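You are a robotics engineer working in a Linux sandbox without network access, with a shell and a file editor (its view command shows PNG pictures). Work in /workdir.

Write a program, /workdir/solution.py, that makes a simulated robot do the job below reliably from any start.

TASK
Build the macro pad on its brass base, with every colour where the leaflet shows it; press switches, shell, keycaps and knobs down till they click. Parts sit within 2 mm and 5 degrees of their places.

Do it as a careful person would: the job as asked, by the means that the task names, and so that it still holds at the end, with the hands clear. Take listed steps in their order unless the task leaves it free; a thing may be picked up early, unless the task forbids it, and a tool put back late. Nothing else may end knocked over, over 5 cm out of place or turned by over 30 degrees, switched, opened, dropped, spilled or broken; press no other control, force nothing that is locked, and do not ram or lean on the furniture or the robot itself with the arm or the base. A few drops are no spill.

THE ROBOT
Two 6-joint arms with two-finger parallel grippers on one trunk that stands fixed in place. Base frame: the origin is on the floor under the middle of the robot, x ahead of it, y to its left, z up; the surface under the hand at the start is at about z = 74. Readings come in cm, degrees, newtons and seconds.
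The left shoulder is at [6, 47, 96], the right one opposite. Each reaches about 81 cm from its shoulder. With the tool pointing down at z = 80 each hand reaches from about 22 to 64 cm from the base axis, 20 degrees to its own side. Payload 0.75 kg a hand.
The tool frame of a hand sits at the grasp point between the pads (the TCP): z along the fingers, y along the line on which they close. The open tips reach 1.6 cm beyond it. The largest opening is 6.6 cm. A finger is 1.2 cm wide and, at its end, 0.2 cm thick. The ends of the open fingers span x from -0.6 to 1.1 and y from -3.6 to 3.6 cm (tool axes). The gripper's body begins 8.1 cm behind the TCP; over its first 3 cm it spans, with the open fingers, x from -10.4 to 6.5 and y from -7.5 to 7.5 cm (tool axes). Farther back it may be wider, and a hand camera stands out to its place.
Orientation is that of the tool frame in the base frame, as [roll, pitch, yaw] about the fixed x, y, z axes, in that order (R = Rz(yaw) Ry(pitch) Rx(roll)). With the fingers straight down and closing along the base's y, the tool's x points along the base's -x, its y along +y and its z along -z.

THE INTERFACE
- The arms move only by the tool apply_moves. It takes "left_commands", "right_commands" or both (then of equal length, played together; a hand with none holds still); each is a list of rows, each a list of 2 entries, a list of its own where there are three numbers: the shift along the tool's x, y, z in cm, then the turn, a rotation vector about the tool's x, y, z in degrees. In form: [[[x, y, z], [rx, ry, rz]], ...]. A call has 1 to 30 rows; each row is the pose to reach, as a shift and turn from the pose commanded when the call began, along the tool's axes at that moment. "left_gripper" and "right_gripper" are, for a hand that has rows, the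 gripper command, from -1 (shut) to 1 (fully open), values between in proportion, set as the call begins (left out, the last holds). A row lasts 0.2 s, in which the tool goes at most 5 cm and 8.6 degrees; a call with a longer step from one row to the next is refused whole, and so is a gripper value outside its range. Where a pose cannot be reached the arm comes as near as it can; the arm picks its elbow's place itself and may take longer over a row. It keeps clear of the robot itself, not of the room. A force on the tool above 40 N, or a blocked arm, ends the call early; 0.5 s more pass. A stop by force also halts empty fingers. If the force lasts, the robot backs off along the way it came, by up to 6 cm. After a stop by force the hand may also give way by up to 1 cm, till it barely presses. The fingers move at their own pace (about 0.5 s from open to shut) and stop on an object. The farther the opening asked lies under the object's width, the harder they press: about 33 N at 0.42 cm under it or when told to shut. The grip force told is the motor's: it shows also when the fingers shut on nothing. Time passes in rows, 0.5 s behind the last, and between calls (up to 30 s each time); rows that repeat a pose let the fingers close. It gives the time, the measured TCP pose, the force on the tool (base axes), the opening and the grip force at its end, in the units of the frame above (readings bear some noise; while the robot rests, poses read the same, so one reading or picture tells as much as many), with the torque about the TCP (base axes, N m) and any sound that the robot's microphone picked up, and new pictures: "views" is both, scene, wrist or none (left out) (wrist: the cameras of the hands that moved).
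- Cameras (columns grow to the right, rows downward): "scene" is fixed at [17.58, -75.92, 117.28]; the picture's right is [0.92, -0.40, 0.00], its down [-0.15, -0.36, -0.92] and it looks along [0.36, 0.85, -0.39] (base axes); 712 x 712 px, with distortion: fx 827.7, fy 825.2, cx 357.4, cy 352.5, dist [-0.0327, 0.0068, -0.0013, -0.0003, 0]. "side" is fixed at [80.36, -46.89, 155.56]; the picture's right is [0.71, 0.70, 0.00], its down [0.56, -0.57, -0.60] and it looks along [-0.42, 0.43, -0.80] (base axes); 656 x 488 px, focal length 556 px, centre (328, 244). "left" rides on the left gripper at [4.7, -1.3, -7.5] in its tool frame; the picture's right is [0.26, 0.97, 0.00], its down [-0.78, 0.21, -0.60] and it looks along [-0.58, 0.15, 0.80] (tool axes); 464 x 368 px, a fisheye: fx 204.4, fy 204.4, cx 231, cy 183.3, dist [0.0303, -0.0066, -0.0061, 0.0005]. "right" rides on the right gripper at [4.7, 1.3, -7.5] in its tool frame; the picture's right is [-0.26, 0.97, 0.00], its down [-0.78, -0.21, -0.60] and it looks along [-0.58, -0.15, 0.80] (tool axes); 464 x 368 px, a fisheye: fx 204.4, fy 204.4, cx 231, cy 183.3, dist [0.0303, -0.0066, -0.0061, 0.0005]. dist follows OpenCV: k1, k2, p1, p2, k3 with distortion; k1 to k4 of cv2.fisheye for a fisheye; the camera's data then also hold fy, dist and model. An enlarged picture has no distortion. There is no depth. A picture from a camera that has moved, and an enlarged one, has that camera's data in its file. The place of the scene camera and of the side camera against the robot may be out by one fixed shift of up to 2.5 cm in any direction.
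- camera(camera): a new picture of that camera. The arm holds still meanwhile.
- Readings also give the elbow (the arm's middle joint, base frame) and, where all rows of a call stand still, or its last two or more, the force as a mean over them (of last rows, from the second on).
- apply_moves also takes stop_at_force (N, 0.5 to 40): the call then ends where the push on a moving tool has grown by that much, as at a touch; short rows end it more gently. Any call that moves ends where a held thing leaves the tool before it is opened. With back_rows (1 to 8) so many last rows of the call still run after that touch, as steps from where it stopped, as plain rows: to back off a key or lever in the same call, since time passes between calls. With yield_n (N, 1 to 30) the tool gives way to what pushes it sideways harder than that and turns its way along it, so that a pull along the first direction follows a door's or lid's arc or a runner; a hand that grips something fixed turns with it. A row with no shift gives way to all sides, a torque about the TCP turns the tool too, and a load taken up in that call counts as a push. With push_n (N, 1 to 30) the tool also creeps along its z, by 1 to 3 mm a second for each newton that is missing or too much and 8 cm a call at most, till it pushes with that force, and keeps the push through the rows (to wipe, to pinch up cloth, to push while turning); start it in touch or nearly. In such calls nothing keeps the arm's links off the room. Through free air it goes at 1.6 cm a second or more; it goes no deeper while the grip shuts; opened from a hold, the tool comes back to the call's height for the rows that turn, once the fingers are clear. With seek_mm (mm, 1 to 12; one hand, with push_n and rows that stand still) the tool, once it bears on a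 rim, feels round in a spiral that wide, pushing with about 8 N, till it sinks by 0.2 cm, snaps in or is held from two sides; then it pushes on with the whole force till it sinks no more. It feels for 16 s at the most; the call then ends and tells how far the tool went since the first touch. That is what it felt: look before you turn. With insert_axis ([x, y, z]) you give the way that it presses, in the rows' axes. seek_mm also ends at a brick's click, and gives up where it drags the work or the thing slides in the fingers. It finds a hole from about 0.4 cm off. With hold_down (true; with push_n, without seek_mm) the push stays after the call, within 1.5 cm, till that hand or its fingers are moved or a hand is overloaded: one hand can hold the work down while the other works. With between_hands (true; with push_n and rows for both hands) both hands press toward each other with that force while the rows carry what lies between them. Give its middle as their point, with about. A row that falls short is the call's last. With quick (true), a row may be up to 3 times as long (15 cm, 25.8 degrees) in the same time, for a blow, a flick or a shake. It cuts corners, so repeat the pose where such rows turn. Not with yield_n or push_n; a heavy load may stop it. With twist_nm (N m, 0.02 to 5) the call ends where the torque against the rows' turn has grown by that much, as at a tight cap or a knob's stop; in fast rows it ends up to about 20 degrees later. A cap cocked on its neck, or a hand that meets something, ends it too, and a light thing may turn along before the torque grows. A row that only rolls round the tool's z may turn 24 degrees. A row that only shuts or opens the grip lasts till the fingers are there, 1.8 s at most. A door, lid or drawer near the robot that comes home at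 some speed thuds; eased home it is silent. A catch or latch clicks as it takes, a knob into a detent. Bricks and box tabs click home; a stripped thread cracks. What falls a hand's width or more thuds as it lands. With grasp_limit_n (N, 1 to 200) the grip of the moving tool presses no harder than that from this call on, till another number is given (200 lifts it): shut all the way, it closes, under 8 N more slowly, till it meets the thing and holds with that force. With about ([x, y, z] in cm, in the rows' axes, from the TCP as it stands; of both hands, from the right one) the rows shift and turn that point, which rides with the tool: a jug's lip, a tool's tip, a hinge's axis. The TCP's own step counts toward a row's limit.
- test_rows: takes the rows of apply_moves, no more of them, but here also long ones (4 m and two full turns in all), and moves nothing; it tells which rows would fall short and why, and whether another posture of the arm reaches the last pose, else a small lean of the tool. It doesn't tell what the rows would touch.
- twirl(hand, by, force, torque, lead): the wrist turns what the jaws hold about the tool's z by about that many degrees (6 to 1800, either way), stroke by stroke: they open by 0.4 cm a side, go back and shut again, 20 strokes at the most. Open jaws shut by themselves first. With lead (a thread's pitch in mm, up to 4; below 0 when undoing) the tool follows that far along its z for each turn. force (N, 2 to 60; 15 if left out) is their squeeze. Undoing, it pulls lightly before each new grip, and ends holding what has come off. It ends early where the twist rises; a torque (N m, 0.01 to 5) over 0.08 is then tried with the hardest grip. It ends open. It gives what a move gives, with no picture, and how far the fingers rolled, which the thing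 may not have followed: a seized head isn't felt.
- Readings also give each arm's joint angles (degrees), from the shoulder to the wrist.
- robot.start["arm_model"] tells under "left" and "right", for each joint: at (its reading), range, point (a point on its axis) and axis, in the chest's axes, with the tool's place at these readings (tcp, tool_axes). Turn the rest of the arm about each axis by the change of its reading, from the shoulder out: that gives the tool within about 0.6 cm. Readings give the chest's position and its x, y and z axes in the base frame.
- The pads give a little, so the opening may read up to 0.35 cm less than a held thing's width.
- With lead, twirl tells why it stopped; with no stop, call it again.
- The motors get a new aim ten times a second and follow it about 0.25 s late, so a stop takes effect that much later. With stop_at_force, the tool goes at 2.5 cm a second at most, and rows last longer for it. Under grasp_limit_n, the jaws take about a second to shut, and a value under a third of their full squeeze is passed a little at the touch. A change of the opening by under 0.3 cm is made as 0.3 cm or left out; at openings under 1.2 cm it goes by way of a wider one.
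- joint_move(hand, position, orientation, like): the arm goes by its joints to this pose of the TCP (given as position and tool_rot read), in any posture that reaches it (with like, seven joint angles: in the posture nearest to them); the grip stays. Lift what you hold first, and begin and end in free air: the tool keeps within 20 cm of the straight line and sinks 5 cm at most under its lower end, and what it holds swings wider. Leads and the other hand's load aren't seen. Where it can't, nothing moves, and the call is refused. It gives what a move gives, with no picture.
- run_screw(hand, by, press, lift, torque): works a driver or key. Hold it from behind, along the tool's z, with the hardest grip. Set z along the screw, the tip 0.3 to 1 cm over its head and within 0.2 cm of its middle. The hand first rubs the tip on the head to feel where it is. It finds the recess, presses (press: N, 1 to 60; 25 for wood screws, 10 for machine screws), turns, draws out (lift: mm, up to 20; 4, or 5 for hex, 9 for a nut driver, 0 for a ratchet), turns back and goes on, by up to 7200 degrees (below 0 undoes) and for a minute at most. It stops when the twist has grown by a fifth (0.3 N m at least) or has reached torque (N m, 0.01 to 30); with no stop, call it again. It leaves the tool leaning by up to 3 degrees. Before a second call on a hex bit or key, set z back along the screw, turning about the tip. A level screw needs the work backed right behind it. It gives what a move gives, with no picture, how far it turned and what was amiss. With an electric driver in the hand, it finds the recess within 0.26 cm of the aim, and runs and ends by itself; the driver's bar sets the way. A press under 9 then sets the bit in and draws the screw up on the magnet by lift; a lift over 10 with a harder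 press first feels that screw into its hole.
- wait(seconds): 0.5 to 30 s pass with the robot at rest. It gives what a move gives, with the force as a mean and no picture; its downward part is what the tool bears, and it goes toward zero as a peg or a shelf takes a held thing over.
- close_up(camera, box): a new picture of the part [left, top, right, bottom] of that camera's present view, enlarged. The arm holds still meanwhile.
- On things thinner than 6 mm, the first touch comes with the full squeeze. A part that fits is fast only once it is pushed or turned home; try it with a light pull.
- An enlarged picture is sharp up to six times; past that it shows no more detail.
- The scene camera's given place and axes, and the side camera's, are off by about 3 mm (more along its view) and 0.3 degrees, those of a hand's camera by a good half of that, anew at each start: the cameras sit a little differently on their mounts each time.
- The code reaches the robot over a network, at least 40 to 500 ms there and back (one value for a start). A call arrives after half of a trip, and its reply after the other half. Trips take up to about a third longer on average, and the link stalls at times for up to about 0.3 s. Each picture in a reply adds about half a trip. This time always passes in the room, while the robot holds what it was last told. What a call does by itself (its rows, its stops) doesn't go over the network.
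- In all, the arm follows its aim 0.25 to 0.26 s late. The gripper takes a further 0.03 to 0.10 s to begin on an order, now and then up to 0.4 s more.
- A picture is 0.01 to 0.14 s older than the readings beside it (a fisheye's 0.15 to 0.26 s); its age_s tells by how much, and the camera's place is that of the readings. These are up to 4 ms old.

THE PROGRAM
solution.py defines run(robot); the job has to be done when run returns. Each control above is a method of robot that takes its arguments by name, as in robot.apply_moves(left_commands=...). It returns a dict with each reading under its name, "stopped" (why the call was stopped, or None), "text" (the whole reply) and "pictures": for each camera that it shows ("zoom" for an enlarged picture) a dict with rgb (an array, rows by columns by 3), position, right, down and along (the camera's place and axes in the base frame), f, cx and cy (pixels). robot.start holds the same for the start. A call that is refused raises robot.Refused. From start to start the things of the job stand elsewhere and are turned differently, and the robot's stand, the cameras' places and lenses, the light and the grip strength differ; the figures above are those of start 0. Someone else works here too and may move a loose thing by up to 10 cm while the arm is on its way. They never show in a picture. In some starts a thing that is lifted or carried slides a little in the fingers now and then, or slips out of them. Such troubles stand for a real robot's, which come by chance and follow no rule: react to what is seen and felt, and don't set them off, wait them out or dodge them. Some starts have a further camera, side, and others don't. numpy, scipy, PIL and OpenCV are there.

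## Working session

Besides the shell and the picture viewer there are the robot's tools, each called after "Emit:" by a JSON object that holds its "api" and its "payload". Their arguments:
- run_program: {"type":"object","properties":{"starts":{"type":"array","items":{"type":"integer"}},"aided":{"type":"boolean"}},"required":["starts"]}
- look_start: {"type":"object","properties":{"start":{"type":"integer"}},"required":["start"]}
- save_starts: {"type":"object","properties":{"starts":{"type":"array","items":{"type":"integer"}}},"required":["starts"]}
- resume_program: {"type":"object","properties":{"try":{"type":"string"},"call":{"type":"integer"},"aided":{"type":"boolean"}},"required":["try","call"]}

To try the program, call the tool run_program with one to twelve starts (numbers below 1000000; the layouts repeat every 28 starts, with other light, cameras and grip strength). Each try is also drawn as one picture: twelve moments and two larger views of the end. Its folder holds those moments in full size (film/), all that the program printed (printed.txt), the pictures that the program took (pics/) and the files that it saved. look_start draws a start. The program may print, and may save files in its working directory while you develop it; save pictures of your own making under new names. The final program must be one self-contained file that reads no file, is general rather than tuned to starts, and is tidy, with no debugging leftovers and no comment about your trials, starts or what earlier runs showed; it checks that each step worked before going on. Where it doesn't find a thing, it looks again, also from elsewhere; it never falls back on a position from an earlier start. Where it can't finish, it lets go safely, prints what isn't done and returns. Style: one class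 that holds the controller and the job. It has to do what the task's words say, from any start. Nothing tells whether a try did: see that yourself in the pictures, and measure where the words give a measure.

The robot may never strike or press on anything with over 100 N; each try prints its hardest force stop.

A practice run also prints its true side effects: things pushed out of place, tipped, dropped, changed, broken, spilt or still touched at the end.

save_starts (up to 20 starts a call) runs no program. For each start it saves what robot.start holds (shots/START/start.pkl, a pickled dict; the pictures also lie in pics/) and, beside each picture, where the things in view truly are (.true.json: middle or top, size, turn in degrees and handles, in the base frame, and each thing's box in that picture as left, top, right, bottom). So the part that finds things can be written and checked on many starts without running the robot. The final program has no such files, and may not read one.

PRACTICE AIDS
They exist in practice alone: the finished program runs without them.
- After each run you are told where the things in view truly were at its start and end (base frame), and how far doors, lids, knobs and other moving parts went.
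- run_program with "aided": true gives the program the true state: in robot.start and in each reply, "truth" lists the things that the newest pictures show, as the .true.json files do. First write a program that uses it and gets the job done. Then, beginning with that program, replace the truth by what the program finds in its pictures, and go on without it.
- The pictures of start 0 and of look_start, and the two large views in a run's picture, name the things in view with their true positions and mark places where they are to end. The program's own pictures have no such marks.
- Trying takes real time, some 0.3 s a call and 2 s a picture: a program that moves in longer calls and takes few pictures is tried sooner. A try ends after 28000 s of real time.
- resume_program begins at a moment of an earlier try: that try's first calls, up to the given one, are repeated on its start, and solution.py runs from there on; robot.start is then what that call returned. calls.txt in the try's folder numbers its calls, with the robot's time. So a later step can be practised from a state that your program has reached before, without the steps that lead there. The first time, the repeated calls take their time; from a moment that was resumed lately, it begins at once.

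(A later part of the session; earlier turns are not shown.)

```bash
cd /workdir; sed -n 1,480p src/40_builder.py
```

```text
# ---------------------------------------------------------------- the job

TABLE = 74.0
TRAVEL = TABLE + 8.5
WORKPLACE = frame((28.4, -2.5, TABLE), (0, 0, -90))         # both hands reach the pad here, pointing down
LOOKOUTS = [(x, y) for x in (30, 43, 55) for y in (-6, 10, 25, 40)]     # of the left hand; the right one mirrors them
TIP = np.array([0.385, 0.0, 1.52])                          # middle of the fingertips in the tool frame
OPEN = 6.6
WRIST = 20.0                                                # how far the wrist lies behind the tool
REACH = 57.3                                                # farthest that a wrist works from its shoulder
TIPPINGS = [(0, 0, 0), (20, 0, 0), (-20, 0, 0), (0, 20, 0), (0, -20, 0)]
LEANS = (-30, -15, 0, 20, 45)                               # as far as the gripper's body stays off the table
UPRIGHT = 35                                                # a part that is tilted by more has tumbled
SURE = 0.47                                                 # the least score of a fit that finds a thing anew
TRIES = 6
AIM = frame((0.045, -0.04, 0))                              # the camera sees a small held part this far off on the pad
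BODY = [(x, y, -6.9) for x in np.linspace(-10.4, 6.5, 7) for y in np.linspace(-7.5, 7.5, 6)]    # of the gripper

# A joint comes to rest this far (degrees) behind its command: the middle and half the width of its friction band.
LAG = np.array([-0.06, -1.15, -0.3, 0.0, 0.0, 0.0])
BAND = np.array([0.11, 1.25, 0.3, 0.15, 0.27, 0.2])
SHAKE = np.array([0.4, 0, 0, 0.8, 1.0, 0.8])
STIR = np.array([[0.45, 0, 0, 0, 0, 0], [0, 0, 0, 0, 1.2, 0]]).T
STIFFNESS = np.array([4.3, 4.3, 4.3, 2.1, 2.1, 2.1])        # N m per degree
SHOULDER, ELBOW, BEND, SPIN = 1, 2, 4, 5
PRECISION = np.array([0.015, 0.015, 0.2, 0.7, 0.7, 0.3])    # how nearly a fine step should meet its pose

Trouble = RuntimeError


def grasp(tips, turn, lean=0):
    """Tool pose with the fingertips at a point, the camera's side at a yaw, and the wrist leaning to that side."""
    return frame(tips, (0, 0, turn)) @ frame(turn=(0, lean, 0)) @ DOWN @ frame(-TIP)


def tipped(thing, pose, turn):
    """A pose turned about the thing's middle."""
    middle = frame((0, 0, thing.top / 2))
    return pose @ middle @ frame(turn=turn) @ inv(middle)


def better(fit_a, fit_b, factor):
    return fit_a.ok and fit_a.score > fit_b.score + 0.02 and (fit_a.evidence > factor * fit_b.evidence or not fit_b.ok)


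def stance(thing, grip):
    """The pose that a thing takes in a grip: the fingers turn a small one flat to their faces."""
    slope = np.degrees(np.arcsin((thing.pose @ grip)[2, 1]))
    return tipped(thing, thing.pose, -thing.small * slope * unit(np.cross(grip[:3, 1], thing.pose[2, :3])))


def covers(thing, places, margin=0.0):
    """Whether places lie within a margin of a thing's outline, seen from above."""
    if thing.pose is None:
        return np.False_
    return (np.abs(apply(inv(levelled(thing.pose, 0)), places)[..., :2]) < np.add(thing.half, margin)).all(-1)


class PadBuilder:
    """Drags the base to where both hands reach it, builds the pad there, and puts pad and trays back.

    One Kalman filter holds the places of all things and the error of each hand's readings. As that error
    changes with posture, the filter also remembers what it was when the working hand last stood over the pad.
    """

    def __init__(self, robot):
        self.robot = robot
        self.left, self.right = self.hands = [self.new_hand(name) for name in ("left", "right")]
        self.things = things_of_the_job()
        self.pad, self.case_tray, self.key_tray, *self.parts = self.things
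        self.trays = self.case_tray, self.key_tray
        self.at_pad = SimpleNamespace(hand=None, error=np.zeros(6), looked=None)
        for k, item in enumerate([*self.hands, self.at_pad, *self.things]):
            item.block = slice(6 * k, 6 * k + 6)
        self.doubt = np.kron(np.eye(3 + len(self.things)), doubt_of(0.5, 3))
        self.mating = None
        self.read(robot.start)

    # ------------------------------------------------------------ readings and frames

    def new_hand(self, name):
        start = self.robot.start
        tool, eye = tool_of(start, name), view_of(start["pictures"][name])
        return SimpleNamespace(name=name, side=1 if name == "left" else -1, chain=chain_of(start, name),
                               command=tool, rest=np.zeros(6), eye=eye, lens=inv(tool) @ eye.T,
                               mount=inv(tool) @ eye.T, error=np.zeros(6), looked=tool, white=None,
                               adrift=True, held=None, grip=None, hold=None, source=None)

    def read(self, reply):
        for hand in self.hands:
            hand.tool = tool_of(reply, hand.name)
            joints = np.array(reply[hand.name + "_joint angles"])[JOINTS]
            exact = backward(hand.chain, hand.tool, joints)
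            hand.joints = joints if exact is None else exact
            hand.opening = reply[hand.name + "_gripper_width"]
        sounds = " ".join(line for line in reply["text"].splitlines() if line.startswith("heard"))
        if self.mating and ("snap" in sounds or "click" in sounds):
            self.mating.clicked = True

    def call(self, control, **arguments):
        try:
            reply = getattr(self.robot, control)(**arguments)
        except self.robot.Refused as refusal:
            raise Trouble(f"{control} was refused: {refusal}") from refusal
        if "left_position" in reply:
            self.read(reply)
        return reply

    def other(self, hand):
        return self.right if hand is self.left else self.left

    def hand_for(self, thing):
        return self.right if thing.small or thing is self.key_tray else self.left

    @staticmethod
    def bearing(hand, p):
        out = p - hand.chain.points[SHOULDER]
        return frame(turn=(0, 0, np.degrees(np.arctan2(out[1], out[0]))))

    def corrected(self, hand, T, sign=1):
        """Where the tool truly is when it reads T; with sign -1, what it reads when it truly is at T."""
        out = frame(turn=apply(self.bearing(hand, T[:3, 3]), sign * hand.error[3:])) @ T
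        out[:3, 3] = T[:3, 3] + sign * hand.error[:3]
        return out

    def where(self, hand):
        return self.corrected(hand, hand.tool)

    def posture(self, hand, goal):
        """Joint angles that put the tool truly at a pose, or None if it is out of reach."""
        goal = self.corrected(hand, goal, -1)
        waist = yaw_of(self.bearing(hand, goal[:3, 3]))
        spin = wrap(waist + 180 - yaw_of(goal))
        joints = backward(hand.chain, goal, np.array([-hand.side * waist, 30, 80, 0, 70, -hand.side * spin]))
        low, high = hand.chain.limits.T
        return joints if joints is not None and (low + 2 < joints).all() and (joints < high - 2).all() else None

    def reaches(self, hand, goal):
        """Whether a hand can work at a pose, with room left for corrections."""
        if apart(apply(goal, (0, 0, -WRIST)), hand.chain.points[SHOULDER]) > REACH:
            return False
        joints = self.posture(hand, goal)
        return joints is not None and abs(joints[SPIN]) < 165 and joints[BEND] > 15

    # ------------------------------------------------------------ moving

    def send(self, hand, aims, opening=None, rest=2, **options):
        """Leads the commanded pose through a list of joint angles, and lets the arm come to rest."""
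        path, last = [], hand.command
        for aim in aims:
            T = forward(hand.chain, np.clip(aim, *(hand.chain.limits + (0.3, -0.3)).T))[0]
            n = steps_for(last, T, 4.8, 8.3)
            path += [between(last, T, i / n) for i in range(1, n)] + [T]
            last = T
        path += [last] * rest
        if opening is not None:
            options[hand.name + "_gripper"] = float(np.clip(2 * opening / OPEN - 1, -1, 1))
        while path:
            rows = [inv(hand.command) @ T for T in path[:30]]
            options[hand.name + "_commands"] = [[T[:3, 3].tolist(), turn_of(T).tolist()] for T in rows]
            reply = self.call("apply_moves", **options)
            hand.command, path = path[len(rows) - 1], path[30:]
            if reply["stopped"]:
                hand.command, hand.adrift = hand.tool, True
                raise Trouble(reply["stopped"])

    def slack(self, hand):
        """How far each joint's command leads it, from the middle of its friction band."""
        aim = backward(hand.chain, hand.command, hand.joints)
        return np.zeros(6) if aim is None else aim - hand.joints - LAG

    def follow(self, hand, path, **options):
        """Runs through joint angles, commanding each joint ahead by its friction."""
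        way, aims = self.slack(hand) / BAND, []
        for last, joints in zip([hand.joints] + path, path):
            way = np.clip(way + (joints - last) / 0.05, -1, 1)
            aims.append(joints + LAG + way * BAND)
        self.send(hand, aims, **options)

    def line(self, hand, goal, step=2.0, **options):
        """Moves the tool straight to a pose, `step` cm at a time."""
        start, goal = hand.tool, self.corrected(hand, goal, -1)
        n, path = steps_for(start, goal, step, 3 * step), [hand.joints]
        for i in range(n):
            path.append(backward(hand.chain, between(start, goal, (i + 1) / n), path[-1]))
            if path[-1] is None:
                raise Trouble("a place is out of reach")
        self.follow(hand, path[1:], **options)

    def lowest(self, hand, tool):
        """The least height at which the tool may pass a place. A part is carried low, so that it can't fall far."""
        if not hand.held:
            return TRAVEL
        points = apply(tool, np.vstack([apply(hand.grip, hand.held.form.edges[::7, :3]), BODY]))
        tops = [covers(thing, points, 2.5) * (thing.pose[2, 3] + thing.top)
                for thing in (self.pad, *self.trays, *self.lying()) if thing.pose is not None]
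        return tool[2, 3] + 1.2 + (np.max(tops, 0).clip(TABLE + 1.2) - points[:, 2]).max()

    def swing(self, hand, goal, **options):
        """Moves the tool to a pose by its joints, starting and ending gently and not dipping on the way."""
        end = self.posture(hand, goal)
        if end is None:
            raise Trouble("a place is out of reach")
        n = int(np.ceil(np.max(np.abs(end - hand.joints) / (2.5, 2.5, 4, 5, 5, 5)))) + 1
        shares = (1 - np.cos(np.pi * np.arange(n + 1) / n)) / 2
        path = [hand.joints + share * (end - hand.joints) for share in shares]
        poses = np.array([forward(hand.chain, joints)[0] for joints in path])
        places = poses[:, :3, 3]
        if hand.held:
            least = [places[0, 2], *(self.lowest(hand, T) - hand.error[2] for T in poses[1:-1]), places[-1, 2]]
            places[1:-1, 2] = (least - 0.5 * np.linalg.norm(places[1:-1, None, :2] - places[:, :2], axis=2)).max(1)
        else:
            places[:, 2] = np.maximum(places[:, 2], np.interp(shares, (0, 1), places[[0, -1], 2]))
        exact = [backward(hand.chain, T, joints) for T, joints in zip(poses, path)]
        self.follow(hand, [rough if joints is None else joints for joints, rough in zip(exact, path)][1:], **options)

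    def rise(self, hand, by, step=0.7):
        """Goes straight up, or up and toward the shoulder where the arm is too stretched for that."""
        goal = shifted(self.where(hand), (0, 0, by))
        if self.posture(hand, goal) is None:
            goal = shifted(goal, apply(self.bearing(hand, goal[:3, 3]), (-0.4 * by, 0, 0)))
        self.line(hand, goal, step)

    def lift(self, hand):
        """Rises clear of everything round the tool."""
        short = self.lowest(hand, self.where(hand)) - self.where(hand)[2, 3]
        if short > 0.4:
            self.rise(hand, short, 1.5)

    def travel(self, hand, goal, **options):
        """Goes to a pose over the top of everything."""
        self.lift(hand)
        extra = max(self.lowest(hand, goal) - goal[2, 3], 0)
        self.swing(hand, shifted(goal, (0, 0, extra)), **options)
        if extra > 0.6:
            self.line(hand, goal, 1.5)

    def jump(self, hand, goal):
        """Goes to a pose in free air by the robot's own joint move, which also sets the commanded pose anew."""
        joints = self.posture(hand, goal)
        joints = hand.joints if joints is None else joints
        goal = forward(hand.chain, joints + LAG)[0]
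        angles = Rotation.from_matrix(goal[:3, :3]).as_euler("xyz", degrees=True)
        self.call("joint_move", hand=hand.name, position=goal[:3, 3].tolist(), orientation=angles.tolist(),
                  like=np.insert(joints, 2, 0).tolist())
        hand.command, hand.adrift = goal, False

    @staticmethod
    def parking(hand):
        return grasp((31, 33 * hand.side, TABLE + 17), 90 * hand.side)

    def park(self, hand):
        if np.linalg.norm(gap(hand.tool, self.parking(hand))[:3]) > 4:
            self.travel(hand, self.parking(hand))

    def fingers(self, hand, opening, **options):
        self.send(hand, [], opening=opening, rest=4, **options)

    def creep(self, hand, miss, shake=1.0):
        """Moves the tips one small step, never upward. The sticky elbow stays if it can, and a fading shake frees the wrist."""
        tool, rates = forward(hand.chain, hand.joints)
        rates[:3] += np.radians(np.cross(rates[3:].T, tool[:3, :3] @ TIP)).T
        miss, rates = miss / PRECISION, rates / PRECISION[:, None]
        step = np.insert(np.linalg.lstsq(np.delete(rates, ELBOW, 1), miss, rcond=None)[0], ELBOW, 0)
        if np.abs(miss - rates @ step).max() > 2:
            step = np.linalg.lstsq(rates, miss, rcond=None)[0]
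        slack = np.where(SHAKE * shake > 0, hand.rest, self.slack(hand))
        if step[SHOULDER] > 0.05:
            slack[SHOULDER] = max(slack[SHOULDER], 0.55)
        else:
            step[SHOULDER], slack[SHOULDER] = 0, min(slack[SHOULDER], 0.3)
        aim = hand.joints + LAG + slack + step
        self.send(hand, [aim + SHAKE * shake * share for share in (1, -0.7, 0.4, 0)], rest=1)
        hand.rest += 0.3 * (shake == 1) * np.clip(self.slack(hand) - hand.rest, -0.35, 0.35)

    def miss(self, hand, goal):
        """Shift and turn that would take the fingertips to where they are with the tool at a pose."""
        return gap(self.where(hand) @ frame(TIP), goal @ frame(TIP))

    def lower(self, hand, goal, height=0.0, within=0.05, shake=1.0, step=0.3):
        """Lets the tool down till it stands at a height over a pose, or bears on something. Gives the height reached."""
        stalls = trims = 0
        for _ in range(25):
            miss = self.miss(hand, goal)
            above = -miss[2] - height
            trims += above < 0.08
            if stalls >= 2 or trims > 4 or (above < 0.08 and np.hypot(*miss[:2]) < within):
                break
            drop = np.clip(above, 0, max(step, above / 2 * (shake == 1))) * (above > 0.08)
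            z = hand.tool[2, 3]
            self.creep(hand, np.r_[0.9 * miss[:2], -drop, 0.7 * miss[3:]], shake)
            stalls = (stalls + 1) * (drop > 0 and z - hand.tool[2, 3] < 0.25 * drop)
        return -self.miss(hand, goal)[2]

    def align(self, hand, goal, height, within, sag):
        """Lowers the tool, and comes down anew whenever it ends up aside, or lower than it may sag."""
        for attempt in range(5):
            if attempt:
                self.rise(hand, 1.2)
            over = self.lower(hand, goal, height, within) - height
            if over > 0.3 or (over > -sag and np.hypot(*self.miss(hand, goal)[:2]) < within + 0.04):
                break
        return over

    def stir(self, hand):
        """Leads the tool round in small circles while it bears on something, so that a part finds its hole."""
        aim = hand.joints + LAG + self.slack(hand)
        turns = np.linspace(0, 3, 25)
        self.send(hand, [aim + np.sin(np.pi * turn / 3) ** 0.5 * STIR @ (np.cos(2 * np.pi * turn), np.sin(2 * np.pi * turn))
                         for turn in turns[1:-1]] + [aim])

    def bear(self, hand, force):
        """Pushes straight down from where the tool is: each joint is led ahead by its share of the load."""
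        give = -np.degrees(forward(hand.chain, hand.joints)[1][2]) / 100 * force / STIFFNESS
        slack = self.slack(hand)
        lead = give + BAND * np.sign(give) * (np.abs(give) > 0.05)
        self.send(hand, [hand.joints + LAG + slack + (lead - slack) * share for share in (1 / 3, 2 / 3, 1)])

    def relax(self, hand):
        """Leads every joint to where it stands, so that the tool presses on nothing."""
        self.send(hand, [hand.joints + LAG])

    # ------------------------------------------------------------ measuring

    def picture(self, hand, box=None):
        """A view from a hand's camera, whole or enlarged, set at the camera's true place."""
        if box is None:
            view = view_of(self.call("camera", camera=hand.name)["pictures"][hand.name])
        else:
            view = view_of(self.call("close_up", camera=hand.name, box=[float(b) for b in box])["pictures"]["zoom"])
        view.reading = view.T @ inv(hand.lens)
        view.T = self.corrected(hand, view.reading) @ hand.mount
        return view

    def in_the_way(self, hand, thing=None):
        """What may hide a thing, with a margin: the hand's fingers, what they hold, and large parts that lie about."""
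        tool = self.where(hand)
        others = [(grown(finger_shape(max(hand.opening - 0.1, 0)), 0.03), tool)]
        if hand.held:
            others.append((grown(hand.held.form, 0.25 if not hand.held.small else 0.1), tool @ hand.grip))
        if thing is not None and not thing.rest:
            others += [(grown(part.form, 0.5), part.pose) for part in self.lying() if not part.small]
        return others

    def lying(self):
        """The parts that lie loose in known places."""
        return [part for part in self.parts if part.known and all(part is not hand.held for hand in self.hands)]

    def close_ups(self, hand, form, pose, others, margin, most=3):
        """Enlarged views that together show what the camera can see of a shape."""
        eye = hand.eye
        eye.T = self.where(hand) @ hand.mount
        pixels = seen_edges(eye, form, pose, others, 1.0).pixels
        if len(pixels) < 8:
            return []
        spare = margin * eye.f[0] / np.linalg.norm(pose[:3, 3] - eye.T[:3, 3])
        along = pixels[:, np.argmax(np.ptp(pixels, axis=0))]
        count = int(min(most, np.ceil(np.ptp(along) / 130)))
        share = np.minimum((along - along.min()) / np.ptp(along) * count, count - 1).astype(int)
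        size, views = np.array(eye.rgb.shape[1::-1]), []
        for k in np.unique(share):
            low, high = pixels[share == k].min(0), pixels[share == k].max(0)
            half = np.clip((high - low).max() / 2 + spare, 39, 110)
            middle = np.clip((low + high) / 2, half, size - half)
            views.append(self.picture(hand, np.r_[middle - half, middle + half]))
        return views

    def match(self, hand, thing, views, guesses, doubt, others):
        """The best fit of a thing to views from some first guesses; `ok` tells whether its shape and colour are there."""
        fits = [fit(views, thing.form, guess, doubt, others, seed) for seed, guess in enumerate(guesses)]
        if max(f.score for f in fits) < thing.good + 0.1:
            fits += [fit(views, thing.form, guesses[0], doubt, others, seed) for seed in (21, 22)]
        found = max(fits, key=lambda f: f.evidence)
        found.ok = found.score > thing.good
        if found.ok and thing.small:
            colours = [each.colour for each in self.things if each.kind == thing.kind]
            found.ok = colour_seen(views, thing, found.pose, hand.white, others, colours) == thing.colour
        if not thing.period:
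            found.pose = found.pose @ frame(turn=(0, 0, -yaw_of(inv(guesses[0]) @ found.pose)))
        return found

    def suppose(self, thing, pose, shift, turn):
        """Forgets what was known of a thing's place, for a new guess that may be off by about these amounts."""
        thing.pose = pose
        self.doubt[thing.block] = self.doubt[:, thing.block] = 0
        self.doubt[thing.block, thing.block] = doubt_of(shift, turn)

    def expect(self, hand, thing):
        """How all errors bear on where a hand's camera sees a thing, and the covariance of that."""
        way = gap(hand.looked, hand.tool)
        way = np.linalg.norm(way[:3]) + np.linalg.norm(way[3:5]) + abs(way[5]) / 10
        self.doubt[hand.block, hand.block] += doubt_of(0.018, 0.08) * way
        hand.looked, p = hand.tool, self.where(hand)[:3, 3]
        effect = np.zeros((6, len(self.doubt)))
        effect[:, thing.block] = np.eye(6)
        effect[:, hand.block] = -lever(inv(thing.pose) @ frame(p))
        effect[:, hand.block][:, 3:] = effect[:, hand.block][:, 3:] @ self.bearing(hand, p)[:3, :3]
        glimpse = hand.held is not None and not hand.held.small
        noise = doubt_of(0.25, 1) if thing in self.trays else doubt_of(0.08, 0.6) if glimpse else doubt_of(0.02, 0.15)
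        return effect, effect @ self.doubt @ effect.T + noise

    def learn(self, hand, thing, found):
        """Shares what a fit has shown between the hand's error and the places of the things."""
        effect, doubt = self.expect(hand, thing)
        gain = self.doubt @ effect.T @ np.linalg.inv(doubt)
        change = gain @ change_of(inv(thing.pose) @ found.pose)
        self.doubt -= gain @ (doubt - found.doubt) @ gain.T
        for each in *self.hands, self.at_pad:
            each.error += change[each.block]
        for each in self.things:
            if each.pose is not None:
                each.pose = each.pose @ frame(*change[each.block].reshape(2, 3))

    def copy_error(self, source, target):
        """Hands on an estimate of a hand's error with all that is known about it."""
        target.error, target.looked = source.error.copy(), source.looked
        self.doubt[target.block] = self.doubt[source.block]
        self.doubt[:, target.block] = self.doubt[:, source.block]

    def measure(self, hand, thing, wary=True):
        """Looks closely at a thing where it should be. Tells whether it is there.

        A wary look also allows for a surprise: the thing shifted or tipped, or one key mistaken for the next.
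        """
        (effect, doubt), others = self.expect(hand, thing), self.in_the_way(hand, thing)
        margin = 0.4 + 0.5 * wary + 2.5 * np.sqrt(doubt[:2, :2].max())
        views = self.close_ups(hand, thing.form, thing.pose, others, margin)
        found = self.match(hand, thing, views, [thing.pose], doubt, others)
        if wary and thing.small:
            guesses = [tipped(thing, found.pose, turn) for turn in TIPPINGS]
            wide = self.match(hand, thing, views, guesses, doubt_of(0.25, (4, 4, 2)), others)
            if better(wide, found, 1.04):
                found = wide
                self.suppose(thing, found.pose, 5, 30)
        elif wary:
            loose, surprise = thing.rest > 0, np.zeros_like(self.doubt)
            surprise[hand.block, hand.block] = doubt_of(0.15, 0.8)
            surprise[thing.block, thing.block] = doubt_of((0.5, 0.5, 0.2 * loose), (3 * loose, 0.7 * loose, 2))
            steps = (0,) if thing in self.trays else (0, -PITCH, PITCH)
            guesses = [pose @ frame((x, 0, 0)) for pose in (found.pose, thing.pose) for x in steps]
            wide = self.match(hand, thing, views, guesses, doubt + effect @ surprise @ effect.T, others)
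            if better(wide, found, 1.15):
                found = wide
                self.doubt += surprise
        if found.ok:
            self.learn(hand, thing, found)
        return found.ok

    def insist(self, hand, thing, wary=True):
        thing.known = self.measure(hand, thing, wary)
        if not thing.known:
            raise Trouble(f"the {thing.name} isn't where it was")

    def measure_grip(self, hand):
        """Finds how the held part sits in the fingers, between which it may have slid or swung."""
        tool, part = self.where(hand), hand.held
        others = self.in_the_way(hand)[:1]
        views = self.close_ups(hand, part.form, tool @ hand.grip, others, 0.7, 2)
        for view in views:
            view.T = tool @ hand.mount
        found = self.match(hand, part, views, [tool @ hand.grip], doubt_of((0.15, 0.1, 0.2), (1.3, 2, 1.3)), others)
        if found.score < part.good + 0.08:
            swung = [tool @ frame(TIP) @ frame(turn=(0, by, 0)) @ frame(-TIP) @ hand.grip for by in (0, -12, 12, -24, 24)]
            wide = self.match(hand, part, views, swung, doubt_of((0.4, 0.1, 0.4), (2, 6, 2)), others)
            found = wide if wide.score > found.score + 0.04 else found
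        if not found.ok:
            raise Trouble(f"the {part.name} doesn't sit in the fingers as it should")
        hand.grip = inv(tool) @ found.pose

    def find_fingers(self, hand):
        """Learns how the camera sits on the hand from the outline of the fingers."""
        self.fingers(hand, 3.0)
        view = self.picture(hand, (140, 90, 324, 274))
        found = fit([view], finger_shape(hand.opening), view.T @ inv(hand.mount), doubt_of(0.2, 0.2))
        if found.score > 0.35:
            hand.mount = inv(found.pose) @ view.T

    # ------------------------------------------------------------ finding

    def look_out(self, hand, middle, distance=32):
```

```bash
cd /workdir; sed -n 481,760p src/40_builder.py
```

```text
        """A whole view with a point of the table in the part that the fingers leave free, if the arm gets there."""
        for lean in (10, 20, 30, 40):
            goal = self.bearing(hand, middle) @ grasp((0, 0, 0), 180, lean)
            goal[:3, 3] = middle - goal[:3, :3] @ (hand.mount[:3, 3] + (-distance / 8, 0, distance))
            joints = self.posture(hand, goal)
            if joints is not None and joints[ELBOW] > 25:
                self.park(self.other(hand))
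                self.travel(hand, goal, opening=None if hand.held else OPEN)
                view = self.picture(hand)
                hand.white = table_tone(view, middle, self.in_the_way(hand))
                return view
        return None

    def footing(self, thing, p):
        """How high above the table a thing would lie at a place."""
        if thing.rest and covers(self.pad, p):
            return thing.seat
        on_tray = any(tray.pose is None or covers(tray, p) for tray in self.trays)
        return thing.rest if on_tray else min(thing.rest, 0.2)

    def confirm(self, hand, thing, guess):
        """Checks a sighting in enlarged views, every way round that the thing may lie, and notes its place."""
        def suppose(pose):
            stands = not thing.rest
            tilt = 0.05 if stands else 1 if thing.small else 3
            self.suppose(thing, levelled(pose, guess[2, 3]), (5, 5, 0.02 if stands else 0.5), (tilt, tilt, 10))

        ray = guess[:3, 3] - (self.where(hand) @ hand.mount)[:3, 3]
        guess = shifted(guess, ray / ray[2] * (TABLE + self.footing(thing, guess[:3, 3]) - guess[2, 3]))
        suppose(guess)
        prior, others = self.expect(hand, thing)[1], self.in_the_way(hand, thing)
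        views = self.close_ups(hand, thing.form, guess, others, 1.5)
        turns = {self.case_tray.kind: (0, 90), "board": (0, 180), "plate": (0, 180), "shell": (0, 180)}
        fits = []
        for turn in turns.get(thing.kind, (0,)):
            pose = guess @ frame(turn=(0, 0, turn))
            if thing is self.pad or 0 < thing.period < 360:
                period = min(thing.period, 180)
                pose = pose @ frame(turn=(0, 0, period * np.round(wrap(yaw_of(WORKPLACE) - yaw_of(pose)) / period)))
            elif not thing.period:
                pose = frame(pose[:3, 3]) @ frame(turn=turn_of(WORKPLACE))
            ray = apply(inv(pose), hand.eye.T[:3, 3])
            doubt = doubt_of((0.3, 0.3, 0.05), (*np.sqrt(prior.diagonal()[3:5]), 6 if thing.small else 2))
            doubt[:3, :3] += np.outer(ray, ray) / ray[2] ** 2 * prior[2, 2]
            fits.append(self.match(hand, thing, views, [pose], doubt, others))
        found = max(fits, key=lambda f: f.score)
        found.ok &= found.score > SURE
        if found.ok:
            suppose(found.pose)
            self.learn(hand, thing, found)
        return found.ok

    def look_around(self, hand, near):
        """Gives views, each with its middle: one round a point, and then one from each lookout, the nearest first."""
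        lookouts = sorted([(x, hand.side * y) for x, y in LOOKOUTS], key=lambda p: apart(p, near))
        for middle in [np.array([*p[:2], TABLE]) for p in [near] + lookouts]:
            view = self.look_out(hand, middle)
            if view is not None:
                yield view, middle

    def search(self, hand, things, near):
        """Looks for things that lie the right way up."""
        if all(thing.known for thing in things):
            return
        for view, middle in self.look_around(hand, near):
            seen = [(score, thing, inv(view.T) @ pose) for thing in things if not thing.known
                    for score, pose in sightings(view, thing, middle, hand.white, self.in_the_way(hand))]
            for _, thing, pose in sorted(seen, key=lambda sighting: (sighting[1] in self.trays, -sighting[0])):
                pose, last = self.corrected(hand, view.reading) @ hand.mount @ pose, thing.pose
                if not thing.known and not self.lying_at(pose, thing.small):
                    thing.known = self.confirm(hand, thing, pose)
                    thing.pose = thing.pose if thing.known else last
            if all(thing.known for thing in things):
                return

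    def lying_at(self, pose, small):
        """The small or large parts that are held to lie at a place."""
        return [part for part in self.lying() if part.small == small and apart(part.pose[:3, 3], pose[:3, 3]) < 1.2]

    def room(self, points, thing):
        """About how far points keep off the table, and off all known things but one."""
        around = [each for each in (self.pad, *self.trays, *self.lying()) if each.known and each is not thing]
        return min([points[:, 2].min() - TABLE] + [clearance(each.form, apply(inv(each.pose), points)) for each in around])

    def examine(self, hand, part, sighting):
        """Tries a small part on all its sides against a sighting. Notes its place, unless that is some other part's."""
        eye, others = (self.where(hand) @ hand.mount)[:3, 3], self.in_the_way(hand)
        ray = apply(sighting, (0, 0, part.face)) - eye
        middles = [eye + ray / ray[2] * (TABLE + height - eye[2]) for height in np.arange(5.5, 0.5, -0.2)]
        middle = next((p for p in middles if self.room(p - [(0, 0, 0.6)], part) < 0), middles[-1])
        views = self.close_ups(hand, part.form, frame(middle - (0, 0, part.top / 2)), others, 1.2)
        found = self.match(hand, part, views, [fit_anyhow(views, part, middle, ray, others).pose], doubt_of(0.1, 3), others)
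        if not found.ok or found.score < SURE:
            return
        fitted = [(each, self.pad.pose @ each.place) for each in self.things if each.small and each not in self.parts]
        for rival, pose in fitted + [(each, each.pose) for each in self.lying() if each.small]:
            if apart(pose[:3, 3], middle) < 1.8:
                guess = frame((*(middle - ray / ray[2] * (middle[2] - pose[2, 3] - rival.top / 2))[:2], pose[2, 3]), turn_of(pose))
                other = self.match(hand, rival, views, [guess], doubt_of(0.3, 3), others)
                if other.ok and other.score > SURE and 1.5 * other.evidence > found.evidence:
                    return
        for mistaken in self.lying_at(found.pose, True):
            mistaken.known = False
        spin = np.arctan2(*found.pose[2, 1::-1]) if tilt_of(found.pose) > 10 else np.radians(yaw_of(WORKPLACE) - yaw_of(found.pose))
        period = part.period or 1
        self.suppose(part, found.pose @ frame(turn=(0, 0, period * np.round(np.degrees(spin) / period))), 0.3, 3)
        part.known = True

    def track_down(self, hand, part, near):
        """Looks for a small part however it lies, going close to each spot of its colour."""
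        visited = []
        for view, middle in self.look_around(hand, near):
            for _, pose in sightings(view, part, middle, hand.white, self.in_the_way(hand)):
                spot = np.array([*pose[:2, 3], TABLE])
                close = all(apart(spot, p) > 1.5 for p in visited) and self.look_out(hand, spot, 18)
                if close:
                    visited.append(spot)
                    for _, sighting in sightings(close, part, spot, hand.white, self.in_the_way(hand), 2, 2.5):
                        self.examine(hand, part, sighting)
                        if part.known:
                            return

    def find(self, hand, thing):
        """Makes sure that a thing's place is known."""
        near = (50, 20 * hand.side * (thing is not self.pad)) if thing.pose is None else thing.pose[:3, 3]
        if thing is self.pad and not thing.known:
            self.at_pad.hand = None
        for seeker in hand, self.other(hand):
            if not thing.known and not (seeker.held and seeker is not hand):
                if thing.small:
                    self.track_down(seeker, thing, near)
                else:
                    self.search(seeker, [thing], near)
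        if not thing.known:
            raise Trouble(f"the {thing.name} is nowhere to be seen")

    # ------------------------------------------------------------ gripping

    def holds(self, hand, thing):
        """The ways to hold a thing, each as a cost, the tool's pose in the thing's frame and the width between the fingers."""
        turn, (hx, hy) = 90 + 90 * hand.side, thing.half
        if thing is self.pad:
            return [(0.01 * (along + lean), grasp((-hand.side * along, 0, thing.tips), turn, lean), 2 * hy)
                    for along in (0, 4, 7) for lean in (0, 10, 18, 26)]
        if thing in self.trays:
            rim = [(0.02 * abs(x), grasp((x, 0.15 - hy, thing.tips), turn), 0.3) for x in range(-8, 9)]
            rails = [(0.1 + 0.002 * abs(y), grasp((x, y, thing.tips), -90), 0.6) for x in (-5, 5) for y in range(-9, 5)]
            return rim + rails * (thing is self.case_tray)
        if thing.small:
            return [(0.3 * higher + abs(wrap(spin)) / 2000, grasp((0, 0, thing.tips + higher), spin), 2 * hy)
                    for spin in range(0, 360, thing.period or 30) for higher in (0, 0.2, 0.35)
                    if tilt_of(thing.pose) < UPRIGHT]
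        return [(0.01 * abs(along) + 0.3 * higher + flip / 9000, grasp((along, 0, thing.tips + higher), turn + flip), 2 * hy)
                for along in (0, -1.5, 1.5, -3, 3) for higher in (0, 0.2, 0.35) for flip in (0, 180)]

    @staticmethod
    def rescues(part):
        """Holds from above on a small part however it lies, the cheaper the nearer they let it be turned to upright."""
        holds = []
        for spin in range(0, 360, part.period or 30):
            middle = frame((0, 0, part.top / 2), (0, 0, spin))
            up = (part.pose @ middle)[2]
            tilt = np.degrees(np.arctan2(-up[0], up[2]))
            for lean in LEANS:
                left = min(abs(wrap(tilt + end - lean)) for end in LEANS)
                holds += [(max(left, 25) / 200 + abs(lean) / 1000 + 0.3 * higher,
                           middle @ frame(turn=(0, -tilt, 0)) @ grasp((0, 0, higher - 0.3), 0, lean), 2 * part.half[1])
                          for higher in (0, 0.2)]
        return holds

    def choose_hold(self, hand, thing, holds, goal=None):
        """The hold that leaves the hand most clear of other things, within reach here and at a goal, or None."""
        ranked = []
        for cost, grip, width in holds:
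            opening, slope = min(width + (1.2 if width > 1 else 2.2), OPEN), abs((thing.pose @ grip)[2, 1])
            tips = [TIP + (x * (0.5 + 0.35 * up), side * y, -up) for x in (-1, 0, 1) for side in (-1, 1)
                    for up in (0, 0.8, 1.6, 2.4) for y in np.linspace(width / 2 + 0.1, opening / 2 + 0.2 + 0.45 * up, 4)]
            if slope < 0.6:
                clear = min(self.room(apply(stance(thing, grip) @ grip, tips + BODY), thing), 0.25 if width > 1 else 1.0)
                ranked.append(SimpleNamespace(cost=cost + slope - clear, grip=grip, width=width, opening=opening))
        for hold in sorted(ranked, key=lambda hold: hold.cost):
            if self.reaches(hand, stance(thing, hold.grip) @ hold.grip) and (thing.small or self.reaches(hand, goal @ hold.grip)):
                return hold
        return None

    def seize(self, hand, thing, hold):
        """Brings the fingers round a thing, looking at it twice on the way down, and shuts them."""
        def goal(height=0.0):
            return shifted(stance(thing, hold.grip) @ hold.grip, (0, 0, height))

        if hold is None:
            raise Trouble(f"the {thing.name} is out of reach")
        clear, tray = max(thing.top - thing.tips, 0), thing in self.trays
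        self.park(self.other(hand))
        self.travel(hand, goal(clear + 2.5 + 6 * tray), opening=hold.opening)
        self.doubt[thing.block, thing.block] += doubt_of((0.2, 0.2, 0), (0, 0, 0.5))
        self.insist(hand, thing)
        if tray or apart(self.where(hand)[:3, 3], goal()[:3, 3]) > 0.5:
            self.line(hand, goal(clear + 2), 0.6)
        self.lower(hand, goal(), clear + 0.6, 0.2)
        if not tray:
            self.insist(hand, thing, wary=False)
        if self.align(hand, goal(), 0, 0.08, 0.15) > 0.4:
            raise Trouble(f"the fingers don't get round the {thing.name}")
        self.fingers(hand, 0, grasp_limit_n=thing.squeeze)
        if not max(hold.width - 0.4, 0.1) < hand.opening < hold.width + 0.15:
            thing.known = False
            raise Trouble(f"the grip on the {thing.name} missed")
        spin = thing.small * np.degrees(np.arctan2(hold.grip[0, 1], -hold.grip[1, 1]))
        hand.held, hand.hold = thing, hold
        hand.grip = inv(self.where(hand)) @ stance(thing, hold.grip) @ frame(turn=(0, 0, spin))
        if hand.source is None or not covers(self.pad, thing.pose[:3, 3]):
            hand.source = hand.tool @ hand.grip

    def let_go(self, hand):
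        """Opens the fingers round what they hold, and lifts them clear."""
        self.relax(hand)
        thing, hand.held = hand.held, None
        pose = self.where(hand) @ hand.grip
        if thing.rest:
            self.suppose(thing, pose, 0.2, 2)
        else:
            self.suppose(thing, levelled(pose, TABLE), (0.3, 0.3, 0.02), (0.05, 0.05, 1.5))
        self.fingers(hand, min(hand.hold.opening, hand.hold.width + 0.9))
        self.rise(hand, 3)

    def drag(self, hand, thing, stops):
        """Slides the pad or a tray over the table through level poses, with all that lies on it, and looks at it there."""
        self.seize(hand, thing, self.choose_hold(hand, thing, self.holds(hand, thing), stops[-1]))
        thing.home = thing.pose if thing.home is None else thing.home
        riders = [(part, inv(thing.pose) @ part.pose) for part in self.lying() if covers(thing, part.pose[:3, 3])]
        try:
            for stop in stops:
                self.line(hand, shifted(stop, (0, 0, 0.05)) @ inv(hand.grip), 0.9)
            beyond = shifted(stop, (*gap(self.where(hand) @ hand.grip, stop)[:2], 0.05)) @ inv(hand.grip)
            if self.posture(hand, beyond) is not None:
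                self.line(hand, beyond, 0.5)
        finally:
            self.let_go(hand)
            for part, place in riders:
                self.suppose(part, thing.pose @ place, 0.4, 2)
        if thing in self.trays:
            self.rise(hand, 6, 1.5)
        self.insist(hand, thing)

    # ------------------------------------------------------------ bringing things within reach

    def move_pad(self, goal):
        """Drags the pad to a pose, passing between the trays only straight toward or away from the robot."""
        near, far = sorted((self.pad.pose[:3, 3], goal[:3, 3]), key=lambda p: p[0])
        corner = frame((near[0] + 3, far[1], TABLE), turn_of(goal))
        hand = min(self.hands, key=lambda hand: (hand.held is not None, apart(far, hand.chain.points[SHOULDER]) - hand.side))
        self.at_pad.hand = None
        self.drag(hand, self.pad, [corner, goal] if far[0] > corner[0, 3] else [goal])

    def haul(self, tray, goal):
        """Drags a tray to a pose, and finds the parts on it before and after."""
        hand = self.hand_for(tray)
        self.search(hand, [part for part in self.parts if self.hand_for(part) is hand], tray.pose[:3, 3])
        riders = [part for part in self.lying() if covers(tray, part.pose[:3, 3])]
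        try:
            self.drag(hand, tray, [goal])
        finally:
            for part in riders:
                part.known = False
        self.search(hand, riders, tray.pose[:3, 3])

    def bring_near(self, hand, part):
        """Hauls the tray under a part toward the robot till the hand reaches all that lies on it."""
        tray = self.key_tray if part.small else self.case_tray
        self.find(hand, tray)
        if not covers(tray, part.pose[:3, 3]):
            return
        way = unit(np.array([-1.0, -(tray is self.key_tray), 0]))
        places = [each.pose[:3, 3] for each in self.lying() if covers(tray, each.pose[:3, 3])]
        for length in np.arange(2, 16, 0.5):
            if max(apart(p + length * way, hand.chain.points[SHOULDER]) for p in places) < REACH - 1.5:
                break
        self.haul(tray, shifted(tray.pose, length * way))
```

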